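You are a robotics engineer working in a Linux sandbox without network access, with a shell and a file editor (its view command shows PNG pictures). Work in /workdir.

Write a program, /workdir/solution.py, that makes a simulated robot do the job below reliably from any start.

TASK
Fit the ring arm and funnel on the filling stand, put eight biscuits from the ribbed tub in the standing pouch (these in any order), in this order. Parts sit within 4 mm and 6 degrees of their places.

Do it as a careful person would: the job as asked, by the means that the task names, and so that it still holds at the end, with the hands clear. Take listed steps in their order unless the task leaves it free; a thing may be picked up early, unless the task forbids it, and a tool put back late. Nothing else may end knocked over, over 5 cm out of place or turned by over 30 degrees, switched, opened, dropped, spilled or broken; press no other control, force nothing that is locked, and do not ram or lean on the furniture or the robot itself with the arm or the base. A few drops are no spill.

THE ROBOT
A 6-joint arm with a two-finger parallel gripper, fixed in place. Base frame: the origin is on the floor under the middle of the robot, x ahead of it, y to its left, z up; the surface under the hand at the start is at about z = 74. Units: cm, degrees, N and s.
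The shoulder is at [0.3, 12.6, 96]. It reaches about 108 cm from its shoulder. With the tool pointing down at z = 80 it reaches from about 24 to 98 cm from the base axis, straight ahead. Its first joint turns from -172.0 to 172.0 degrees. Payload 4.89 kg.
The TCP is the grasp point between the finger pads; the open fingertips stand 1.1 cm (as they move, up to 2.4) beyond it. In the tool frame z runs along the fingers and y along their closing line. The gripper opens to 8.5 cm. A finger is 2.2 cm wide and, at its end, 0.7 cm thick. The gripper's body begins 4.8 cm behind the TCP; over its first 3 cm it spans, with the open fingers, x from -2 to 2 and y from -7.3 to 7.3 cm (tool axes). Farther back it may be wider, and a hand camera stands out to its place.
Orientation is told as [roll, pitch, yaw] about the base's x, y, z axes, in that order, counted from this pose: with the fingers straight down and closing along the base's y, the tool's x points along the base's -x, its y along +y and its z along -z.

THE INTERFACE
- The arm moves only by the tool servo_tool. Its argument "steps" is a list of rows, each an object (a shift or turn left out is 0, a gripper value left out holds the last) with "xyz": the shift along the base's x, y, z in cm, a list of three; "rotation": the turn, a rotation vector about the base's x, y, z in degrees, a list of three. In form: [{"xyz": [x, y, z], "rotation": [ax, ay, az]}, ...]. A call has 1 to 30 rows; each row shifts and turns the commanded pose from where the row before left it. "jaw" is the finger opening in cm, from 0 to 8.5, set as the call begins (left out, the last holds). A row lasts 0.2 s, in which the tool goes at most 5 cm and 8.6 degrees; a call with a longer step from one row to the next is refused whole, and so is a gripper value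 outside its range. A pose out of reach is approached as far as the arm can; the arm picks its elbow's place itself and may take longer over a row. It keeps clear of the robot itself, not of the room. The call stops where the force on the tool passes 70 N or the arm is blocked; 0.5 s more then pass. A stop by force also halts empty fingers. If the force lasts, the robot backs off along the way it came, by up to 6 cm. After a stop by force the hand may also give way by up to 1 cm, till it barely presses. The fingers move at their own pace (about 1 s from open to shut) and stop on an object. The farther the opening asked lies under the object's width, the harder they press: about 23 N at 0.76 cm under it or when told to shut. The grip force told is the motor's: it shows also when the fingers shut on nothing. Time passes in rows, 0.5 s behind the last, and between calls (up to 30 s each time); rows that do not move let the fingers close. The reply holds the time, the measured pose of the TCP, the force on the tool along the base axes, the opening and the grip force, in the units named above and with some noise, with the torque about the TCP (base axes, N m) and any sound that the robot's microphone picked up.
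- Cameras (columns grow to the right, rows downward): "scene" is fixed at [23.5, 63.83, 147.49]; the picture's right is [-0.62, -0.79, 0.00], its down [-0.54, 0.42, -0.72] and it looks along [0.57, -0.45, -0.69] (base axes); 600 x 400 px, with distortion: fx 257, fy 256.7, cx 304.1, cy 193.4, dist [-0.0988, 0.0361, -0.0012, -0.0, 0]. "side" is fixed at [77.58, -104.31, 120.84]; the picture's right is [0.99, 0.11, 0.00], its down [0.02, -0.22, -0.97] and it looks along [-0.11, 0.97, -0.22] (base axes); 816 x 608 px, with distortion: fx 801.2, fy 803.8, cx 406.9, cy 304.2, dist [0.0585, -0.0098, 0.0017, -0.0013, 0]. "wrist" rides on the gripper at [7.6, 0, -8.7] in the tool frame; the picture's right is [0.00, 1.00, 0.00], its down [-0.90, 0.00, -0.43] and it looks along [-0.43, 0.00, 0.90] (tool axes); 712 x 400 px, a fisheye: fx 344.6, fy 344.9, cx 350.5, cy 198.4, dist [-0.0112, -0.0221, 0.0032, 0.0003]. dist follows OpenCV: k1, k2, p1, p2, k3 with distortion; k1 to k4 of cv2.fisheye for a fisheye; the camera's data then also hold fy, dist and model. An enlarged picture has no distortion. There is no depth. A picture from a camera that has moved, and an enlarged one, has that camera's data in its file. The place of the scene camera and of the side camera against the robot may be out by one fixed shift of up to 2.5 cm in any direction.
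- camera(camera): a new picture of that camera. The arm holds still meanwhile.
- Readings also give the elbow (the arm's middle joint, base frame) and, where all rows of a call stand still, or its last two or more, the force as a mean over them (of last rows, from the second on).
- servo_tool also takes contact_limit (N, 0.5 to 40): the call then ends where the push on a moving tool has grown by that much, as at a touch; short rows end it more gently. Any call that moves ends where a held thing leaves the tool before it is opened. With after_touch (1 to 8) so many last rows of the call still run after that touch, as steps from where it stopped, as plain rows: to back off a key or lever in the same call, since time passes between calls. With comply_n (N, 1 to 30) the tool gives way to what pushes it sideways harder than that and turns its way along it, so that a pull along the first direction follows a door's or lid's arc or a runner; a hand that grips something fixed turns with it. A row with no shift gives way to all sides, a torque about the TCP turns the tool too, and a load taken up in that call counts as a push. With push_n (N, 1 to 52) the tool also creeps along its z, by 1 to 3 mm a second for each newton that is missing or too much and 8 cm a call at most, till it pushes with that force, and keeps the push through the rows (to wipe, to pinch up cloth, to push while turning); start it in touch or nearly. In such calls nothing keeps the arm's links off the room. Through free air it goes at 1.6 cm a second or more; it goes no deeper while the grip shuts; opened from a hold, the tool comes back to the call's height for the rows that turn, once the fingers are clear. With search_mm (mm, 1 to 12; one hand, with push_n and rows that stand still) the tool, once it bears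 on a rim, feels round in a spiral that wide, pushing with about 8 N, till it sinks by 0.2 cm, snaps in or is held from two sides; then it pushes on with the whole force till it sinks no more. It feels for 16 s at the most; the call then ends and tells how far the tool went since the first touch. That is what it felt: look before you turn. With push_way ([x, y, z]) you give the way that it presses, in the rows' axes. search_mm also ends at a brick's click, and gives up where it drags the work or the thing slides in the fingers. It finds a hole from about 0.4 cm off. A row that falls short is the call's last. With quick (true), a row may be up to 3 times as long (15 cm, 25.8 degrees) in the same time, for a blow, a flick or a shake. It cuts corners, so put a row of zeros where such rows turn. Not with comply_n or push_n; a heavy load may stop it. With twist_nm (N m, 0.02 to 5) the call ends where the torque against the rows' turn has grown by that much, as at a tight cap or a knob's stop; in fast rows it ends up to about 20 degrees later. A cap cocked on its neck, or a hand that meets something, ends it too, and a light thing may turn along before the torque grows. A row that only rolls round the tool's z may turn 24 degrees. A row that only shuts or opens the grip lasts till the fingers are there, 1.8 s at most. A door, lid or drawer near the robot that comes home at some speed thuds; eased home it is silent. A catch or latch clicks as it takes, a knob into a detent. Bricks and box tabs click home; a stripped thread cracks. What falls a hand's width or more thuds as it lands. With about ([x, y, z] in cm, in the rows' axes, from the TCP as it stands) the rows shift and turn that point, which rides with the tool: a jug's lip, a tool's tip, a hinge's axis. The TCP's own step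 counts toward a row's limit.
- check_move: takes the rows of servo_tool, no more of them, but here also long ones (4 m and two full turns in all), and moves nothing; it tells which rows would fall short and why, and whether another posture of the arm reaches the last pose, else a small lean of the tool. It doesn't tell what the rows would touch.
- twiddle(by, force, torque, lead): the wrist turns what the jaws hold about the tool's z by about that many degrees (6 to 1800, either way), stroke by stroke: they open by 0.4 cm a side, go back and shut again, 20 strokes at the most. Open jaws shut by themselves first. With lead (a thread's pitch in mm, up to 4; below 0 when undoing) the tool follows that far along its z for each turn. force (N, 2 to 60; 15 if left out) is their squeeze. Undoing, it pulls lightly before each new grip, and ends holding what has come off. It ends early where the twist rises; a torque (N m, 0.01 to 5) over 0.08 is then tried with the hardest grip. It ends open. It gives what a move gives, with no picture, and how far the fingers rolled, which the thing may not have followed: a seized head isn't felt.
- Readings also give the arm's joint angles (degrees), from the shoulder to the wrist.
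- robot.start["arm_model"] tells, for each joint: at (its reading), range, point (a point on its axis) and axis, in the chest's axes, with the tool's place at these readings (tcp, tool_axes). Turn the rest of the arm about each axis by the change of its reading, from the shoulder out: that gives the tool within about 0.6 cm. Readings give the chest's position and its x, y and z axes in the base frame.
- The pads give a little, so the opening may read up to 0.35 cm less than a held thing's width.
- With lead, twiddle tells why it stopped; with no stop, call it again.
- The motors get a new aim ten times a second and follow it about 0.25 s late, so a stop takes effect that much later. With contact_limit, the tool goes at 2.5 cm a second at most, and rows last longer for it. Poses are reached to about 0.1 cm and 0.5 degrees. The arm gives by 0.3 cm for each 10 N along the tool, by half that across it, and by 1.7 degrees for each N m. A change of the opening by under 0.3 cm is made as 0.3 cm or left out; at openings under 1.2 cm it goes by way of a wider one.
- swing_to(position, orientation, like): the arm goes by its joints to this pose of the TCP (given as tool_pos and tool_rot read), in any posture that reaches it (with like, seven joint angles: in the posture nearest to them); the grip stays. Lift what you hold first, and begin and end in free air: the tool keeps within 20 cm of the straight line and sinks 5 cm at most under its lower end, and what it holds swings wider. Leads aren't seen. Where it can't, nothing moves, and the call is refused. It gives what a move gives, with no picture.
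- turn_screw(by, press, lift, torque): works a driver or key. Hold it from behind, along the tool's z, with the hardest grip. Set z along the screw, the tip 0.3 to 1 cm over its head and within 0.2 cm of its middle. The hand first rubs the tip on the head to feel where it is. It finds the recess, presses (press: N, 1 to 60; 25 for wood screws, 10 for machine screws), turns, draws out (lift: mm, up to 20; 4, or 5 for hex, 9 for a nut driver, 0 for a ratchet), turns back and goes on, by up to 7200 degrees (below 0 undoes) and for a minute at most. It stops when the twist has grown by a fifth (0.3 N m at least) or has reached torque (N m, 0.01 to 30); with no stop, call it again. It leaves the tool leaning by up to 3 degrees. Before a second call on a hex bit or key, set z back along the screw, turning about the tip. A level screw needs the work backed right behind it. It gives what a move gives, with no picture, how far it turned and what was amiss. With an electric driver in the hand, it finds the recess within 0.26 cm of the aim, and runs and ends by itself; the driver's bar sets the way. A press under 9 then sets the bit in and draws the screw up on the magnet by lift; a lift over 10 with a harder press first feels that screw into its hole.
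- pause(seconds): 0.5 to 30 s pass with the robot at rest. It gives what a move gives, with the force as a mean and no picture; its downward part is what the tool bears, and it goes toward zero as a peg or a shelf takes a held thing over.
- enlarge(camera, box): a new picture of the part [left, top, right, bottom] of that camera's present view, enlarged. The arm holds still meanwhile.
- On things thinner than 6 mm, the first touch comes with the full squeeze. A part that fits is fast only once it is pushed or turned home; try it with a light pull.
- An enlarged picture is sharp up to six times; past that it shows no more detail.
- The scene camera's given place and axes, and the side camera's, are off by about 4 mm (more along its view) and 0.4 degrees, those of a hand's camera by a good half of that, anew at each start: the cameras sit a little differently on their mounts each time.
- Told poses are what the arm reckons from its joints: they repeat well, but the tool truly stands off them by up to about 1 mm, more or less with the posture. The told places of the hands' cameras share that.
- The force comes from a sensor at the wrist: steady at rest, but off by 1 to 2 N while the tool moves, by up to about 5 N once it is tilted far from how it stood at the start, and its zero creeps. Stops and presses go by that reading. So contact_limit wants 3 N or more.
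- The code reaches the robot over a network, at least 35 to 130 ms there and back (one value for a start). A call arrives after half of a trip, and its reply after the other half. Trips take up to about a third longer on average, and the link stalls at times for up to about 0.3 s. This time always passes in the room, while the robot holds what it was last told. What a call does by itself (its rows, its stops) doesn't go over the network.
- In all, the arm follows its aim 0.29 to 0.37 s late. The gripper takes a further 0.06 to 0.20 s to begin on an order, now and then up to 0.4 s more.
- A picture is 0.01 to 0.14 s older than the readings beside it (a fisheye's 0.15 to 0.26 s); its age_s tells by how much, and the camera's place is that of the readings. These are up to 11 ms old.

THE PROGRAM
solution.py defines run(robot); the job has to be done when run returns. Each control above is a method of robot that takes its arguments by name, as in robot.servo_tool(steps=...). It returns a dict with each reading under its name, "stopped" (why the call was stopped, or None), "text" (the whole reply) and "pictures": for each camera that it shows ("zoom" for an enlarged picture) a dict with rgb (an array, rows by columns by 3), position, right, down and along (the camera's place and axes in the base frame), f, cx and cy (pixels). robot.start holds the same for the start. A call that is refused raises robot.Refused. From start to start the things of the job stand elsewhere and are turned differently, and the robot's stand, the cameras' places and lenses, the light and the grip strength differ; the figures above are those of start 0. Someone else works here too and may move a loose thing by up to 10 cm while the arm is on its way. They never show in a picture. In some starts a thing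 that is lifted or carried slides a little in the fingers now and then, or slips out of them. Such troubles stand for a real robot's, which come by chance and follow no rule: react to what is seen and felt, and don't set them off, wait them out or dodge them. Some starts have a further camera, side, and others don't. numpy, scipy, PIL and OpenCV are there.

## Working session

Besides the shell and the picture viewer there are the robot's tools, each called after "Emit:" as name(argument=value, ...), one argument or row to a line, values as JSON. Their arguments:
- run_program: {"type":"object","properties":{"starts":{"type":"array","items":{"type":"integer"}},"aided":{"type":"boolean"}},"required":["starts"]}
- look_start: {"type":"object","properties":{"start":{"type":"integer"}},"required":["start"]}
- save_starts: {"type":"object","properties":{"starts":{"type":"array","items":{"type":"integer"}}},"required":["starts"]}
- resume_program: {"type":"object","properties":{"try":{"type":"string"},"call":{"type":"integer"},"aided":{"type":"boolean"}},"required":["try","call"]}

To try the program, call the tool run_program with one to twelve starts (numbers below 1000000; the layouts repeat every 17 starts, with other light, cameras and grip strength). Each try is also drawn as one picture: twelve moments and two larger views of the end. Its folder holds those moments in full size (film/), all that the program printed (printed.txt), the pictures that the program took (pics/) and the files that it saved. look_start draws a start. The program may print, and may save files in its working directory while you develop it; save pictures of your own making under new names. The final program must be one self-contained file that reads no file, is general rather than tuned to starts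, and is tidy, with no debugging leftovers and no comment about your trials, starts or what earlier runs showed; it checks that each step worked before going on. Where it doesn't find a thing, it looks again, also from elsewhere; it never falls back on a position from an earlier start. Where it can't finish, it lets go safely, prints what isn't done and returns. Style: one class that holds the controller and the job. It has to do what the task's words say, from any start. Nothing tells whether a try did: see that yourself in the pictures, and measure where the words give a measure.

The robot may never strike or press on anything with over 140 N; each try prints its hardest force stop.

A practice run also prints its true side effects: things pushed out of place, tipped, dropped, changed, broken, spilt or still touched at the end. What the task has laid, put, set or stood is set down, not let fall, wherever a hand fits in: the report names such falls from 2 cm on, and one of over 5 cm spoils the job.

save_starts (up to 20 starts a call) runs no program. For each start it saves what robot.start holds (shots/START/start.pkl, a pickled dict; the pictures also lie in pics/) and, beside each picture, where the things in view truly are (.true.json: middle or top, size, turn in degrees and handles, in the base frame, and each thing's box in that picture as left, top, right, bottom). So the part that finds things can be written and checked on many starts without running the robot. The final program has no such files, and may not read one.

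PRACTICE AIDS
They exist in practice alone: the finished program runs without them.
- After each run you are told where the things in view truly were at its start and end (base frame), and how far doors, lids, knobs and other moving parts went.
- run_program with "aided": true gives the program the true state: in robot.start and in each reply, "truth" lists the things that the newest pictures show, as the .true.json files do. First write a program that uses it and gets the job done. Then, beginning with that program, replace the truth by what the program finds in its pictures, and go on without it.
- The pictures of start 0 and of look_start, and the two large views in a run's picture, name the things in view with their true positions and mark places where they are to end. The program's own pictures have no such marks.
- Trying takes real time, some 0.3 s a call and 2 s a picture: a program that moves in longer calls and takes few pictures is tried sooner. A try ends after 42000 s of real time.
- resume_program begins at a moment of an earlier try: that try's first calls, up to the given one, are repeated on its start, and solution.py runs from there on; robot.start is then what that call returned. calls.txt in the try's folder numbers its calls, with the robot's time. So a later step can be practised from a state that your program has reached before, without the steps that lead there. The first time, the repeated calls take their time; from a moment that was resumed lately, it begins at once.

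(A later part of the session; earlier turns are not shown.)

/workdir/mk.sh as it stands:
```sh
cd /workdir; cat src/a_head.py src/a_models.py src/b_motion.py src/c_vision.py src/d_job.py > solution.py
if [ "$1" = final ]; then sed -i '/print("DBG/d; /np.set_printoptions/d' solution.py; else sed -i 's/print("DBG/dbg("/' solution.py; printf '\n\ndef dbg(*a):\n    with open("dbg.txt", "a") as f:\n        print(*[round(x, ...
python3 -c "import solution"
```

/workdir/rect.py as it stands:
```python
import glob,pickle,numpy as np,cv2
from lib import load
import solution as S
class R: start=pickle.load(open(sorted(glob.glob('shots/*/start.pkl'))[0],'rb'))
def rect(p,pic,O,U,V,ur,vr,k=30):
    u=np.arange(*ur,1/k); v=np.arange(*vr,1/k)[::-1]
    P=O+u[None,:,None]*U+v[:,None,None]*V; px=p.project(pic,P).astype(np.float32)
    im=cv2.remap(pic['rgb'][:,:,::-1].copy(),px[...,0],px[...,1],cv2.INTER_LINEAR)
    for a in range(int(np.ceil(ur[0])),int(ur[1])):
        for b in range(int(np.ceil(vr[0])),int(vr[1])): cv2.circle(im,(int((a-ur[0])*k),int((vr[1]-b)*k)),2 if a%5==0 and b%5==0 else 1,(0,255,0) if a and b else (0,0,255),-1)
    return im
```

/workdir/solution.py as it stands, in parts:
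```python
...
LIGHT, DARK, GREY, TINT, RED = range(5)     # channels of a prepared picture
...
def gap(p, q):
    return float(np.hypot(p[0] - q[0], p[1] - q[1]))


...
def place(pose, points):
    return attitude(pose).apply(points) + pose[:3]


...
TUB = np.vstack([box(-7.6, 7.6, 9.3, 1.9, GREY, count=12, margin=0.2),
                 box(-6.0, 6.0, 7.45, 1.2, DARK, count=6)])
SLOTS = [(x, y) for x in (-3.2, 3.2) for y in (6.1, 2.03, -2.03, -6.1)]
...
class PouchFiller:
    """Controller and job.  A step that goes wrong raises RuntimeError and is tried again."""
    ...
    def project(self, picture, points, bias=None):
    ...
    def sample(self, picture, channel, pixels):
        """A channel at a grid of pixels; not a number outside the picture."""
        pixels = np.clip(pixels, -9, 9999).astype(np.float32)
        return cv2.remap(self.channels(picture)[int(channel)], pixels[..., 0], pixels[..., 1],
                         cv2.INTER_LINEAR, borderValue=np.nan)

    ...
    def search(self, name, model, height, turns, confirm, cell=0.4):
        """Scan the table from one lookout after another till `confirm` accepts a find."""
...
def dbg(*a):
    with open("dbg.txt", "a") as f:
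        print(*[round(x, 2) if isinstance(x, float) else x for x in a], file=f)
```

Emit:
resume_program(
  try="033_start45",
  call=308,
)

```text
start 45: the program ran to its end; ended at 726 s after 78 calls; force stops 0; side effects: fill pouch was pushed out of place; picture: runs/046_start45/film.png
truly, at the start (base frame, cm): ring arm middle [50.3, 33.8, 76.4], turned -13.0 degrees; wide funnel middle [65.3, 50.9, 78.3], turned -144.0 degrees; biscuit middle [83.8, 9.1, 76.3], turned -69.0 degrees; standing pouch middle [71.4, 23.3, 82.0]; biscuit middle [87.7, 10.4, 76.4], turned -59.0 degrees; biscuit middle [84.0, 0.8, 76.3], turned -59.0 degrees; biscuit middle [90.6, 5.3, 76.3], turned -70.0 degrees; biscuit middle [77.3, 4.6, 76.3], turned -59.0 degrees; biscuit middle [80.2, -0.6, 76.3], turned -70.0 degrees; biscuit middle [87.5, 2.8, 76.3], turned -59.0 degrees; biscuit middle [80.8, 6.4, 76.4], turned -59.0 degrees
truly, at the end (base frame, cm): ring arm middle [73.3, 25.1, 95.2], turned -45.0 degrees; wide funnel middle [71.5, 23.2, 95.2], turned -146.0 degrees; biscuit middle [67.3, 45.0, 76.1], turned 56.0 degrees; standing pouch middle [69.1, 44.1, 81.3]; biscuit middle [70.1, 45.3, 74.4], turned 73.0 degrees; biscuit middle [67.9, 42.6, 74.4], turned 52.0 degrees; biscuit middle [71.3, 45.5, 75.1], turned 47.0 degrees; biscuit middle [70.0, 45.2, 75.7], turned 17.0 degrees; biscuit middle [69.5, 42.8, 75.5], turned 66.0 degrees; biscuit middle [67.3, 41.6, 75.2], turned 27.0 degrees; biscuit middle [69.3, 43.9, 76.4], turned 20.0 degrees; ring rest middle [50.3, 33.6, 75.0], turned -13.0 degrees; leaflet middle [97.0, 32.0, 87.3], turned -46.0 degrees; ribbed tub middle [84.3, 4.9, 75.1], turned -60.0 degrees
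truly, parts that move: light switch rocker turns from -7 (shut) to 7 (open) degrees: 7 at the start, 7 to 7 on the way, 7 at the end
8 w0.03 ok[0.1, -1.7, 0.3] ok[0.1, -2.0, 0.9] ok[-0.5, -1.4, 0.7] ok[0.0, -2.0, 0.4] 0.03
7.5 w0.15 ok[-0.1, -1.7, 0.0] ok[0.2, -2.0, 0.4] ok[-0.2, -1.7, 0.8] ok[-0.1, -1.9, 0.3] 0.15
7 w0.15 ok[-0.2, -2.1, 0.6] ok[0.2, -1.9, 0.5] ok[-0.5, -1.5, 0.5] ok[0.4, -1.7, 0.4] 0.15
6.3 w0.15 ok[-0.1, -1.8, 0.1] ok[0.0, -2.1, 0.9] ok[-0.2, -1.6, 0.8] ok[0.3, -1.6, 0.4] 0.15
5.5 w0.15 ok[-0.1, -1.7, 0.6] ok[0.1, -2.1, 0.2] ok[-0.5, -1.7, 0.5] ok[0.0, -1.6, 0.4] 0.15
12.5 w0.15 ok[0.0, -2.1, 0.3] ok[0.4, -2.1, 0.7] ok[-0.5, -1.6, 0.8] ok[-0.1, -2.1, 0.8] 0.15
14.5 w0.15 ok[-0.2, -1.8, -0.1] ok[-0.1, -2.1, 0.8] ok[-0.2, -1.8, 0.4] ok[0.3, -1.5, 0.6] 0.15
```

```bash
cd /workdir && for s in 46 47 48 49 52 53 54; do grep " label" runs/033_start$s/dbg.txt | tail -1; done; sh mk.sh; cat > t7.py <<'E'
from rect import *
from solution import *
import re
np.set_printoptions(precision=2,suppress=True,linewidth=170)
def prog(d,step=-1):
    p=PouchFiller(R); L=open(d+'/dbg.txt').read().split('\n')
    for k,v in eval([l for l in L if l.startswith(' state')][step][7:]).items(): setattr(p,k,np.array(v))
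    return p,L
if __name__=='__main__':
  for d in sorted(glob.glob('runs/033_*')):
    p,L=prog(d); tubs=[np.array(re.search(r'\[(.*?)\]',l).group(1).split(),float) for l in L if l.startswith(' tub')]
    P=[q for q in map(load,sorted(glob.glob(d+'/pics/*wrist.png'))) if abs(q['position'][2]-95.2)<.3 and gap(q['position'],tubs[0])<14]
    full,empty=[],[]
    for n,(pic,tub) in enumerate(zip(P,tubs)):
        for k,slot in enumerate(SLOTS):
            x=np.linspace(-1.5,1.5,15)
            strip=[place(tub,np.c_[slot[0]+x,slot[1]+y+0*x,2.0+0*x]) for y in np.linspace(-.7,.5,13)]
            g=np.median(np.sort(p.sample(pic,GREY,p.project(pic,strip)),axis=0)[-3])
            rim=np.nanmedian(p.sample(pic,GREY,p.project(pic,place(tub,TUB[:48,:3]-.5*TUB[:48,3:6])[None])))
            if abs(slot[1]-SLOTS[n][1])<5: (full if k>=n else empty).append((g,g-rim))
    print(d,np.nanmin(full,0),np.nanmedian(full,0),np.nanmax(empty,0),np.nanmedian(empty,0))
E
python3 t7.py
```

```text
 label [ 0.19  0.4   0.11  1.45  4.12 -8.29] 0.95 0.74
 label [ 0.21  0.5   0.05  2.22  4.64 -9.74] 0.95 0.83
 label [ 0.66  0.51 -0.03  1.71  0.57 -6.67] 0.96 0.79
 label [  0.13   0.31   0.05   2.79   2.31 -10.27] 0.9 0.73
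 label [-0.06  0.39 -0.11  2.54  6.53 -6.56] 0.9 0.7
 label [  0.21   0.24   0.04   2.55   1.37 -13.95] 0.9 0.76
 label [-0.27 -0.15  0.06 -1.09  3.11 -9.58] 0.93 0.83
runs/033_start43 [-0.25 -0.13] [-0.22 -0.1 ] [-0.14 -0.  ] [-0.14 -0.02]
runs/033_start44 [-0.2  -0.13] [-0.13 -0.05] [-0.05  0.02] [-0.12 -0.04]
runs/033_start45 [-0.17 -0.1 ] [-0.12 -0.02] [-0.05  0.06] [-0.16 -0.06]
runs/033_start46 [-0.36 -0.09] [-0.31 -0.02] [-0.22  0.05] [-0.31 -0.03]
runs/033_start47 [-0.29 -0.1 ] [-0.26 -0.02] [-0.19  0.05] [-0.25 -0.04]
runs/033_start48 [-0.4  -0.14] [-0.32 -0.04] [-0.21  0.05] [-0.3  -0.01]
runs/033_start49 [-0.19 -0.11] [-0.16 -0.04] [-0.08  0.05] [-0.11  0.01]
runs/033_start50 [-0.31 -0.09] [-0.27 -0.02] [-0.18  0.04] [-0.26 -0.02]
runs/033_start51 [-0.37 -0.03] [-0.33 -0.01] [-0.53 -0.23] [-0.53 -0.23]
runs/033_start52 [-0.26 -0.1 ] [-0.23 -0.06] [-0.14  0.04] [-0.26 -0.09]
runs/033_start53 [-0.2  -0.09] [-0.17 -0.06] [-0.09  0.02] [-0.2  -0.08]
runs/033_start54 [-0.23 -0.08] [-0.19 -0.04] [-0.11  0.05] [-0.21 -0.05]
```

```bash
cd /workdir; cat src/b_motion.py; cat src/d_job.py
```

```text
class PouchFiller:
    """Controller and job.  A step that goes wrong raises RuntimeError and is tried again."""

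    def __init__(self, robot):
        self.robot = robot
        self.reading = robot.start
        self.opening = 8.5
        self.bias = np.zeros(6)         # error of the hand camera's mount: shift and turn
        self.trail = []                 # tool poses since the thing in the hand was taken
        self.surveys = {}               # pictures from the lookouts
        self.stand = self.tub = self.pouch = None
        self.slots = list(SLOTS)
        arm = robot.start["arm_model"]
        self.hub = np.add(arm["point"][0], robot.start["chest position"])
        self.offset = np.dot(np.subtract(arm["tcp"], arm["point"][0]), arm["axis"][1])

    # ------------------------------------------------------------------ motion

    @property
    def tool(self):
        roll, pitch, yaw = self.reading["tool_rot"]
        return np.array(self.reading["tool_pos"], float), turn(yaw, pitch, roll)

    def move(self, *poses, step=4.5, swing=8.0, jaw=None, touch=None):
        """Go through tool poses.  With touch (N), stop at a contact and tell if there was one."""
        rows = []
        position, rotation = self.tool
        for target, aim in poses:
            shift, twist = target - position, (aim * rotation.inv()).as_rotvec(degrees=True)
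            count = int(max(np.linalg.norm(shift) / step, np.linalg.norm(twist) / swing)) + 1
            rows += [{"xyz": (shift / count).tolist(), "rotation": (twist / count).tolist()}] * count
            position, rotation = target, aim
        options = {"contact_limit": touch} if touch else {}
        if jaw is not None and jaw != self.opening:
            options["jaw"] = self.opening = jaw
        for first in range(0, len(rows), 30):
            self.reading = self.robot.servo_tool(steps=rows[first:first + 30], **options)
            options.pop("jaw", None)
            stopped = self.reading["stopped"]
            if stopped and touch and "left the tool" not in stopped:
                return True
            self.require(not stopped, stopped)
            self.require("out of reach" not in self.reading["text"], "a pose is out of reach")
        self.require(np.linalg.norm(self.tool[0] - position) < 1.2, "the arm fell short")
        if self.trail:
            self.trail += poses
        return False

    def shift(self, by, **options):
        position, rotation = self.tool
        return self.move((position + by, rotation), **options)

    def untwisted(self, position, rotation):
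        """The yaw at which the wrist is in the middle of its range at this tool pose."""
        out = position + rotation.apply(24.2 * UP) - self.hub
        return bearing(out) - np.degrees(np.arcsin(min(1, self.offset / np.hypot(*out[:2]))))

    def spare_reach(self, position, rotation):
        """How far the arm is from its full stretch at this tool pose."""
        up, side = rotation.apply(UP), heading(self.untwisted(position, rotation) + 90)
        link = np.cross(side, up)
        wrist = position + 24.2 * up - self.offset * side - 10 * link / np.linalg.norm(link)
        return 81.7 - np.linalg.norm(wrist - self.hub)

    def travel(self, position, rotation, **options):
        """Go to a tool pose over the top of everything, turning the way the wrist allows."""
        tops, yaws = [], []
        for point, aim in (self.tool, (position, rotation)):
            top = level(point, max(point[2], CLEAR))
            excess = max(0, 2 - self.spare_reach(top, aim))
            tops.append(top - 1.2 * excess * heading(bearing(top - self.hub)))
            yaws.append(nearest(bearing(aim.apply([0, 1, 0])) - 90, self.untwisted(point, aim)))
        halfway = [(np.mean(tops, axis=0), turn(np.mean(yaws)))] * bool(np.ptp(yaws) > 120)
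        self.move((tops[0], self.tool[1]), *halfway, (tops[1], rotation), (position, rotation),
                  **options)

    def set_jaw(self, opening):
        self.opening = opening
        self.reading = self.robot.servo_tool(steps=[{"xyz": [0, 0, 0]}], jaw=opening)

    def holding(self):
        return self.opening == 0 and self.reading["grip_width"] > 0.07

    def grasp(self, least, most):
        self.set_jaw(0)
        width = self.reading["grip_width"]
        print("DBG grasp", width, self.reading["finger_force"])
        self.require(least < width < most, f"the fingers closed to {width:.2f} cm")
        self.trail = [self.tool]

    def release(self, opening):
        self.require(self.holding(), "the hand is empty")
        self.trail = []
        self.set_jaw(opening)

    def withdraw(self):
        """Put a held thing back the way it came, open the hand and take it clear."""
        if self.holding() and self.trail:
            trail, self.trail = self.trail, []
            self.move(*trail[::-1], step=2, touch=10)
        self.trail = []
        self.set_jaw(min(8.5, self.reading["grip_width"] + 2.5) if self.opening < 1
                     else self.opening)
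        position, rotation = self.tool
        back = rotation.apply(UP)
        if back[2] < 0.85 and position[2] < TABLE + 14:
            self.shift(9 * heading(bearing(back)) + UP, step=2)
        self.travel(level(self.tool[0], CLEAR), rotation)

    @staticmethod
    def require(condition, trouble):
        if not condition:
            raise RuntimeError(trouble)


    def snap(self, target=None, radius=None):
        """A picture from the hand's camera, enlarged around the target where that helps."""
        self.reading = self.robot.pause(seconds=0.5)
        if target is not None:
            lens = self.robot.start["pictures"]["wrist"]
            roll, pitch, yaw = self.robot.start["tool_rot"]
            position, rotation = self.tool
            change = rotation * turn(yaw, pitch, roll).inv()
            view = dict(lens, position=position + rotation.apply(CAMERA),
                        **{axis: change.apply(lens[axis]) for axis in ("right", "down", "along")})
            half = lens["f"] * np.arctan(radius / np.linalg.norm(target - view["position"]))
            size = np.array(np.shape(lens["rgb"])[1::-1])
            if half < size.min() / 2:
                middle = np.clip(self.project(view, target), half, size - half)
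                part = [int(value) for value in (*(middle - half), *(middle + half))]
                return self.robot.enlarge(camera="wrist", box=part)["pictures"]["zoom"]
        return self.robot.camera(camera="wrist")["pictures"]["wrist"]

    def look_down(self, target, radius, yaw, sight=14.0, height=CLEAR):
        """A picture of the target, seen at the given angle from the vertical."""
        back = np.tan(np.radians(sight)) * (height + CAMERA[2] - target[2]) + CAMERA[0]
        self.travel(level(target - back * heading(yaw), height), turn(yaw), jaw=8.5)
        return self.snap(target, radius)

    def search(self, name, model, height, turns, confirm, cell=0.4):
        """Scan the table from one lookout after another till `confirm` accepts a find."""
        for lookout in LOOKOUTS:
            if lookout not in self.surveys:
                self.travel(np.array(lookout, float), turn(0), jaw=8.5)
                self.surveys[lookout] = self.snap()
            middle = np.array([lookout[0] + 15, lookout[1], TABLE + height, 0, 0, 0])
            pose, score = self.scan(self.surveys[lookout], model, middle, 40, turns, cell)
            pose = confirm(pose, score)
            if pose is not None:
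                return pose
        raise RuntimeError(f"the {name} is not to be seen")

    # ------------------------------------------------------------------ the stand

    def at(self, ahead, left, height=0.0):
        """A point told from the pouch's place on the stand: towards the post, to the left, up."""
        return place(self.stand, [ahead - ARM_LENGTH, left, height])

    def facing(self, yaw=0.0):
        return nearest(self.stand[5], 0) + yaw

    def find_stand(self):
        """Locate the stand, and calibrate the hand's camera on it from two opposite sides."""
        def confirm(pose, score):
            if score < 0.6:
                return None
            inset = PLATE[:, :3].mean(axis=0)
            middle = place(pose, inset)
            above = self.look_down(middle, 22, 0, sight=16, height=CLEAR + 12)
            sides = [np.r_[middle - turn(yaw).apply(inset), 0, 0, yaw]
                     for yaw in pose[5] + np.arange(0, 360, 90)]
            sides = [self.fit([above], PLATE, side, [2, 2, 0, 0, 0, 10], 1.2)[0] for side in sides]
            black = COLLAR[:, :3] - 0.3 * COLLAR[:, 3:6]
            darkness = [np.nan_to_num(self.sample(above, DARK, self.project(
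                above, place(side, black)[None])), nan=-9).mean() for side in sides]
            pose = sides[int(np.argmax(darkness))]
            collar = place(pose, COLLAR_TOP * UP)
            pictures = [self.look_down(collar, 11, bearing(collar - self.hub) + yaw, sight=1)
                        for yaw in (90, -90)]
            state, agree = self.fit(pictures, STAND, pose, [2, 2, 0, 0, 0, 10], 0.8, True)
            return state if agree > 0.65 else None

        state = self.search("filling stand", PLATE, 0, range(0, 90, 4), confirm)
        self.stand, self.bias = state[:6], state[6:]

    def close_in(self, model, pose, slack, grip, heights, jaw, pictures=()):
        """Come down on a thing in stages, measuring it anew at each; gives its last pose."""
        pictures = list(pictures)
        for height in heights:
            position, rotation = grip(pose)
            stage = position + height * rotation.apply(UP), rotation
            if height == heights[0]:
                self.travel(*stage, jaw=jaw)
            else:
                self.move(stage)
            pictures.append(self.snap(place(pose, model[:, :3].mean(axis=0)), 11))
            self.require(self.fit(pictures[-1:], model, pose, slack, 0.5)[1] > 0.4,
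                         "the part is no longer where it was seen")
            pose = self.fit(pictures, model, pose, slack, 0.5)[0]
        if self.move(grip(pose), step=1, touch=8):
            self.require(self.tool[0][2] < grip(pose)[0][2] + 0.5, "the fingers met something")
            self.shift(0.25 * UP)
        return pose

    # ------------------------------------------------------------------ the ring arm

    def find_ring_arm(self):
        def confirm(pose, score):
            if score < 0.5:
                return None
            picture = self.look_down(place(pose, [-6.6, 0, -1.6]), 15, 0)
            pose = self.scan(picture, RING_ARM, pose, 12, range(0, 360, 4), 0.3)[0]
            leans = [(0, 0), (0.6, -6), (-0.7, 0), (-0.7, 6), (-0.7, 12), (1.2, -12)]
            pose = max((self.scan(picture, RING_ARM, pose + [0, 0, rise, 0, pitch, 0], 1.5,
                                  range(-8, 9, 2), 0.2) for rise, pitch in leans),
                       key=lambda find: find[1])[0]
            pose, agree = self.fit([picture], RING_ARM, pose, [2, 2, 1, 8, 8, 10], 0.5)
            return (pose, picture) if agree > 0.55 else None

        return self.search("ring arm", RING_ARM, 4, range(0, 360, 4), confirm, 0.3)

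    def socket_grip(self, pose):
        """The hand along the socket, its camera over the ring, as far as the wrist turns."""
        position, rotation = place(pose, 0.7 * UP), attitude(pose)
        twist = nearest(pose[5] - self.untwisted(position, rotation), 0)
        return position, rotation * turn(np.clip(twist, -172, 172) - twist)

    def socket_over_post(self, height):
        """The tool pose that holds the socket's top over the post, as it sits in the hand."""
        position, rotation = self.tool
        guess = np.r_[position - 0.7 * UP, rotation.as_euler("xyz", degrees=True)]
        held, agree = self.fit([self.snap()], RING_ARM, guess, [0.3, 0.3, 0.5, 1, 5, 1], 0.5)
        print("DBG held", held - guess, agree)
        self.require(agree > 0.3, "the ring arm sits askew in the hand")
        change = turn(self.facing()) * attitude(held).inv()
        return place(self.stand, height * UP) + change.apply(position - held[:3]), change * rotation

    def ring_arm_seated(self):
        seat = np.r_[place(self.stand, (COLLAR_TOP + SOCKET_HEIGHT) * UP), 0, 0, self.facing()]
        middle = place(seat, [-6.6, 0, -1.6])
        pictures = [self.look_down(middle, 9.5, self.facing(yaw), 16) for yaw in (0, -90)]
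        pose, agree = self.fit(pictures, RING_ARM, seat, [1, 1, 1, 4, 4, 4], 0.5)
        print("DBG seated", pose - seat, agree)
        return (agree > 0.4 and np.linalg.norm(place(pose, [-6.6, 0, -1.6]) - middle) < 0.38
                and np.abs(pose - seat)[3:].max() < 5)

    def fit_ring_arm(self):
        pose, picture = self.find_ring_arm()
        self.close_in(RING_ARM, pose, [1, 1, 1, 8, 8, 8], self.socket_grip, (16, 5), 4.5, [picture])
        self.grasp(2.1, 2.8)
        self.shift(5 * UP, step=1.5)
        hover = POST_TOP + SOCKET_HEIGHT + 1.2
        self.travel(place(self.stand, (hover + 2.5) * UP), turn(self.facing()), step=3.5)
        self.move(self.socket_over_post(hover), step=1)
        seat = self.tool[0][2] - hover + COLLAR_TOP + SOCKET_HEIGHT
        self.shift((seat - 0.6 - self.tool[0][2]) * UP, step=0.4, touch=8)
        print("DBG down", self.tool[0][2] - seat)
        if self.tool[0][2] < seat + 4.5:
            self.shift((seat - 0.9 - self.tool[0][2]) * UP, step=0.3, touch=20)
            print("DBG down", self.tool[0][2] - seat)
        if self.tool[0][2] > seat + 1.2:
            self.reading = self.robot.servo_tool(steps=[{"xyz": [0, 0, 0]}] * 5, push_n=12,
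                                                 search_mm=6)
            self.shift((seat - 0.6 - self.tool[0][2]) * UP, step=0.4, touch=15)
            self.require(self.tool[0][2] < seat + 1.2, "the socket does not go on the post")
        self.release(4.5)
        self.require(self.ring_arm_seated(), "the ring arm is not in its place")

    # ------------------------------------------------------------------ the funnel

    def rim_grip(self, pose):
        return pose[:3] - 6.3 * heading(self.facing()) + 0.8 * UP, turn(self.facing(-90))

    def funnel_seated(self):
        seat = np.r_[self.at(0, 0, FUNNEL_SEAT), 0, 0, 0]
        pictures = [self.look_down(seat[:3], 9, self.facing(yaw), 20, CLEAR + 3) for yaw in (-90, 0)]
        pose, agree = self.fit(pictures, FUNNEL, seat, [1, 1, 1, 5, 5, 0])
        print("DBG funnel", pose - seat, agree)
        return agree > 0.3 and np.linalg.norm((pose - seat)[:3]) < 0.38 and np.hypot(*pose[3:5]) < 5

    def fit_funnel(self):
        def confirm(pose, score):
            if score < 0.65:
                return None
            picture = self.look_down(pose[:3], 14, self.facing(-90))
            pose = self.scan(picture, FUNNEL, pose, 12, cell=0.3)[0]
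            pose, agree = self.fit([picture], FUNNEL, pose, [2, 2, 0, 0, 0, 0])
            return pose if agree > 0.5 else None

        pose = self.search("funnel", FUNNEL, FUNNEL_HEIGHT, (0,), confirm)
        self.close_in(FUNNEL, pose, [1, 1, 0.3, 0, 0, 0], self.rim_grip, (5,), 3)
        self.grasp(0.12, 0.8)
        self.shift(4 * UP, step=1)
        position, rotation = self.rim_grip(self.at(0, 0, FUNNEL_SEAT))
        over = position[2] + 9.5
        self.move((level(self.tool[0], over), rotation), (level(position, over), rotation),
                  (position + 4 * UP, rotation), step=3)
        self.move((position - 1.5 * UP, rotation), step=0.4, touch=5)
        print("DBG down", self.tool[0] - position)
        self.release(2.5)
        self.require(self.funnel_seated(), "the funnel is not in its place")

    # ------------------------------------------------------------------ the pouch

    def look_at_label(self, pose, aside):
        """A picture of the standing pouch's label from in front, or from behind through the film."""
        target = place(pose, [-3.45, 0, 6.2])
        behind = abs(aside) > 90
        rotation = turn(pose[5] + nearest(aside, 0, 180), 50 if behind else -25)
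        eye = target - 23 * heading(pose[5] + aside) + (25 if behind else 19) * UP
        self.travel(eye - rotation.apply(CAMERA), rotation, jaw=8.5)
        return self.snap(target, 15)

    def find_standing_pouch(self, guess, asides):
        """Measure the standing pouch from two of the given sides."""
        model, enough = (POUCH_BACK, 0.45) if asides[0] > 90 else (POUCH_FRONT, 0.62)
        pictures, pose = [], np.array(guess, float)
        for aside in asides:
            picture = self.look_at_label(pose, aside)
            found, score = self.scan(picture, model, pose, 14, range(-40, 41, 8), 0.3)
            print("DBG score", score)
            if score < enough:
                continue
            pictures = pictures[-1:] * (gap(found, pose) < 2) + [picture]
            slack = [2, 2, 1, 3, 3, 10] if len(pictures) == 2 else [2, 2, 0, 0, 0, 10]
            pose, agree = self.fit(pictures, model, found, slack, 0.6)
            print("DBG label", pose - guess, score, agree)
            if len(pictures) == 2 and agree > 0.5:
                return pose
        raise RuntimeError("the standing pouch is not to be seen")

    def lift_pouch(self, guess):
        """Take the empty pouch by the lip of its label wall; only the pads go in."""
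        pose = self.pouch = self.find_standing_pouch(guess, (35, -15, 10, 50, -35))
        lip, rotation = place(pose, [-3.9, 0, POUCH_LENGTH + 0.7]), turn(pose[5] - 90)
        self.travel(lip + 4 * UP, rotation, jaw=3.5)
        self.move((lip, rotation), step=1.5)
        self.grasp(0.07, 0.5)
        self.move((level(lip, TABLE + 20.5), rotation), step=1)

    def set_pouch_aside(self):
        """No hand fits between funnel and pouch, so the pouch is filled beside the stand."""
        self.tub = self.find_tub()
        ring = self.search("ring arm", RING_ARM, 4, range(0, 360, 4),
                           lambda pose, score: pose if score > 0.55 else None, 0.3)
        others = [(self.tub, 11), (ring, 9), (place(ring, [-ARM_LENGTH, 0, 0]), 7)]
        spot = max((self.at(-13, left) for left in range(-4, 2)),
                   key=lambda point: min(gap(point, other) - size for other, size in others))
        home = np.r_[self.at(0, 0, PLATE_TOP), 0, 0, self.facing()]
        self.lift_pouch(home if self.pouch is None else self.pouch)
        lip, rotation = spot - 3.4 * heading(self.facing()), turn(self.facing(-90))
        self.move((lip + 20 * UP, rotation), step=1.5, swing=5)
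        self.move((lip + (POUCH_LENGTH + 0.7) * UP, rotation), step=0.7)
        self.release(3)
        self.pouch = np.r_[spot, 0, 0, self.facing()]
        self.shift(4 * UP, step=2)

    def bed(self):
        """Where the pouch's bottom edge lies for filling, and the way its mouth points."""
        foot, yaw = self.at(12.7, 15), self.facing(69)
        while (yaw < self.facing(90)
               and self.spare_reach(foot + 23 * heading(yaw) + 3.7 * UP, turn(yaw, 72)) < 3.5):
            yaw += 1
        return foot, yaw

    @staticmethod
    def lip_grip(foot, yaw, tilt):
        """The tool pose that holds the upper lip of a pouch tilted about its bottom edge."""
        thickness = np.interp(tilt, [70, 90], [7.1, 5.6])
        rotation = turn(yaw, np.interp(tilt, [0, 50, 90], [0, 50, 70])) * turn(-90)
        lip = foot + turn(yaw, tilt).apply([-thickness, 0, POUCH_LENGTH - 0.9])
        return lip + rotation.apply(1.6 * UP), rotation

    def let_lip_go(self):
        self.release(2.5)
        self.shift(4 * heading(self.bed()[1]), step=2)

    def foot(self):
        """Where the bottom edge of the lying pouch touches the table."""
        return level(place(self.pouch, [-0.6, 0, 0]), TABLE)

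    def viewpoint(self):
        return self.foot() + 23 * heading(self.pouch[5]) + 16 * UP, turn(self.pouch[5], 42)

    def find_lying_pouch(self, *route):
        """Measure the lying pouch from over its mouth; gives the picture."""
        for rise in (0, 8):
            position, rotation = self.viewpoint()
            self.move(*route, (position + rise * UP, rotation), step=4)
            route = ()
            picture = self.snap(place(self.pouch, [10, 0, 0]), 12 + rise)
            guess = self.pouch * [1, 1, 1, 0, 0, 1]
            pose, score = self.scan(picture, LYING_POUCH, guess, 13, range(-40, 41, 4), 0.3)
            pose, agree = self.fit([picture], LYING_POUCH, pose, [2, 2, 0, 5, 0, 10])
            print("DBG lying", turn(-self.bed()[1]).apply(pose[:3] - self.bed()[0]), pose[3:], score, agree)
            if score > 0.5:
                self.pouch = pose
                return picture
        raise RuntimeError("the lying pouch is not to be seen")

    def lay_pouch(self):
        foot, yaw = self.bed()
        self.lift_pouch(self.pouch)
        rotation = turn(self.facing(-90))
        arc = [self.lip_grip(foot + 6.2 * max(0, 1 - tilt / 50) * heading(yaw), yaw, tilt)
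               for tilt in range(0, 91, 5)]
        self.move((self.at(-15, 17, 21), rotation), (self.at(3, 18, 21), rotation),
                  (arc[0][0] + 3.3 * UP, arc[0][1]), step=2, swing=5)
        self.move(*arc, step=1.5, swing=6)
        self.let_lip_go()
        self.pouch = np.r_[foot + LYING_AXIS * UP, 0, 0, yaw]
        self.find_lying_pouch()

    def raise_mouth(self):
        """Lift the lying pouch by its upper lip, so that the biscuits slide to its bottom."""
        foot, yaw = self.foot(), self.pouch[5]
        bed, bed_yaw = self.bed()
        lip, rotation = self.lip_grip(foot, yaw, 90)
        out = heading(yaw)
        self.move((lip + 5 * out + 3 * UP, rotation), (lip + 3 * out, rotation), (lip, rotation),
                  step=2, jaw=3.5)
        self.grasp(0.07, 0.5)
        shares = [(tilt, min(1, (90 - tilt) / 50)) for tilt in range(85, 24, -5)]
        self.move(*[self.lip_grip(foot + share * (bed - foot), yaw + share * (bed_yaw - yaw), tilt)
                    for tilt, share in shares], step=2, swing=6)

    def tip_pouch(self):
        self.raise_mouth()
        foot, yaw = self.bed()
        self.move(*[self.lip_grip(foot, yaw, tilt) for tilt in range(30, 91, 5)], step=2, swing=6)
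        self.let_lip_go()
        self.pouch = np.r_[foot + LYING_AXIS * UP, 0, 0, yaw]
        self.find_lying_pouch()

    def stand_pouch_up(self):
        """The full pouch hangs aslant from its lip, and rights itself as it is set down."""
        self.raise_mouth()
        foot, yaw = self.bed()
        out, rotation = heading(yaw), turn(yaw - 90)
        spot = foot + 3 * out
        self.move((spot - out + 19.5 * UP, rotation), (spot + 19.2 * UP, rotation),
                  (spot + 17 * UP, rotation), (spot - out + 16.4 * UP, rotation),
                  (spot - 3.6 * out + 16.2 * UP, rotation), step=0.7, swing=4)
        self.release(3)
        self.shift(4 * UP, step=2)
        self.pouch = np.r_[spot - 0.9 * out, 0, 0, yaw]

    def return_pouch(self):
        """Carry the pouch by a side seam, which leaves its mouth free to pass under the funnel."""
        pose = self.pouch = self.find_standing_pouch(self.pouch, (185, 205, 170, 225))
        side, rotation = heading(pose[5] + 90), turn(pose[5] - 90, -40)
        seam = level(place(pose, [0, 6.3, 10]), TABLE + 10)
        self.travel(seam + 7 * side + 6 * UP, rotation, jaw=8.5)
        self.move((seam, rotation), step=2)
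        self.grasp(0.07, 0.6)
        self.move((seam + 2.5 * UP, rotation), step=0.7)
        rotation = turn(self.facing(-90), -44)
        self.move(*[(self.at(*point), rotation)
                    for point in ((7, 25, 13), (1, 21, 12), (0, 18.5, 11.4))], step=1.2, swing=5)
        self.move((self.at(0, 17, 10.7), rotation), (self.at(0, 7.1, 10.7), rotation), step=0.7)
        self.release(8.5)
        self.move((self.at(0, 16, 14), rotation), step=1.5)
        home = np.r_[self.at(0, 0, PLATE_TOP), 0, 0, self.facing()]
        self.pouch = self.find_standing_pouch(home, (-15, 35, 10))
        self.require(gap(self.pouch, home) < 2, "the pouch is not under the funnel")

    # ------------------------------------------------------------------ the biscuits

    def find_tub(self):
        def confirm(pose, score):
            return pose if score > 0.65 else None

        return self.search("tub", TUB, 0, self.facing(-90) + np.arange(-90, 90, 4), confirm)

    def route(self):
        """Low tool poses round the front of the stand, from the pouch to the tub."""
        return [(self.at(*point), turn(self.facing(yaw))) for point, yaw in
                (((8, 22, 16), 45), ((-10, 13, 13), 0), ((-14.5, 0, 12), 0), ((-12, -13, 12.5), -15))]

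    def biscuit_along_slot(self, picture, slot):
        """How far the biscuit stands from its slot's middle; its far end shows against a wall."""
        along = np.arange(9, 35) / 10
        strip = [place(self.tub, np.c_[slot[0] + along, slot[1] + y + 0 * along, 2.3 + 0 * along])
                 for y in np.linspace(-0.7, 0.5, 13)]
        grey = np.sort(self.sample(picture, GREY, self.project(picture, strip)), axis=0)[-3]
        return along[2 + np.nan_to_num(grey[:-4] - grey[4:]).argmax()] - 2.4

    def take_biscuit(self):
        slot = self.slots[0]
        self.move(*self.route(), (place(self.tub, [*slot, 12.5]), turn(self.tub[5])), jaw=2.8)
        picture = self.snap()
        pose, score = self.scan(picture, TUB, self.tub, 2, range(-6, 7, 2), 0.3)
        self.tub, agree = self.fit([picture], TUB, pose, [2, 2, 0, 0, 0, 10])
        self.require(agree > 0.4, "the tub is no longer where it was seen")
        along = self.biscuit_along_slot(picture, slot)
        print("DBG tub", self.tub, score, agree, slot, along)
        grip, rotation = place(self.tub, [slot[0] + along, slot[1], 5.1]), turn(self.tub[5])
        self.move((grip + 3 * UP, rotation), step=2.5)
        self.require(not self.move((grip, rotation), step=1, touch=6), "the fingers met something")
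        self.slots.append(self.slots.pop(0))
        self.grasp(0.3, 1.1)
        self.slots.pop()
        self.shift(6.7 * UP, step=2)

    def at_mouth(self, out, height, pitch, roll):
        yaw = self.pouch[5]
        position = self.foot() + (POUCH_LENGTH + out) * heading(yaw) + height * UP
        return position, turn(yaw, pitch) * turn(-roll)

    def add_biscuit(self):
        """The biscuit goes in flat, clear of both lips, and is turned on edge to leave the pads."""
        self.take_biscuit()
        self.find_lying_pouch(*self.route()[::-1])
        self.move(self.at_mouth(7.5, 6.6, 63, 90), step=3)
        self.move(self.at_mouth(1, 3.4, 63, 90), self.at_mouth(-0.4, 3.2, 72, 30), step=1.2)
        self.release(1.8)
        self.move(self.at_mouth(6, 3.4, 72, 30), step=1.2)
        self.find_lying_pouch()

    # ------------------------------------------------------------------ the job

    def attempt(self, name, step):
        for _ in range(TRIES):
            try:
                print("DBG step", name, self.reading["clock"])
                print("DBG state", {k: np.round(getattr(self, k), 3).tolist() for k in ("stand", "bias", "tub", "pouch", "slots", "opening") if getattr(self, k) is not None})
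                step()
                return True
            except (RuntimeError, self.robot.Refused) as trouble:
                print(f"{name}: {trouble}")
                print("DBG trouble", trouble, self.reading["clock"], self.tool[0], self.reading["grip_width"], self.reading["finger_force"], self.reading.get("heard"), bool(self.snap()))
                self.surveys = {}
                if "no longer" not in str(trouble):
                    return False
                self.withdraw()
        return False

    def run(self):
        np.set_printoptions(precision=2, suppress=True, linewidth=170)
        steps = [("find the stand", self.find_stand), ("set the pouch aside", self.set_pouch_aside),
                 ("fit the ring arm", self.fit_ring_arm), ("fit the funnel", self.fit_funnel),
                 ("lay the pouch down", self.lay_pouch)]
        for number in range(1, BISCUITS + 1):
            steps += [(f"put biscuit {number} in", self.add_biscuit), ("tip the pouch", self.tip_pouch)]
        steps[-1:] = [("stand the pouch up", self.stand_pouch_up), ("put the pouch back", self.return_pouch),
                      ("check", self.funnel_seated)]
        for name, step in steps:
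            if not self.attempt(name, step):
                return


def run(robot):
    PouchFiller(robot).run()
```

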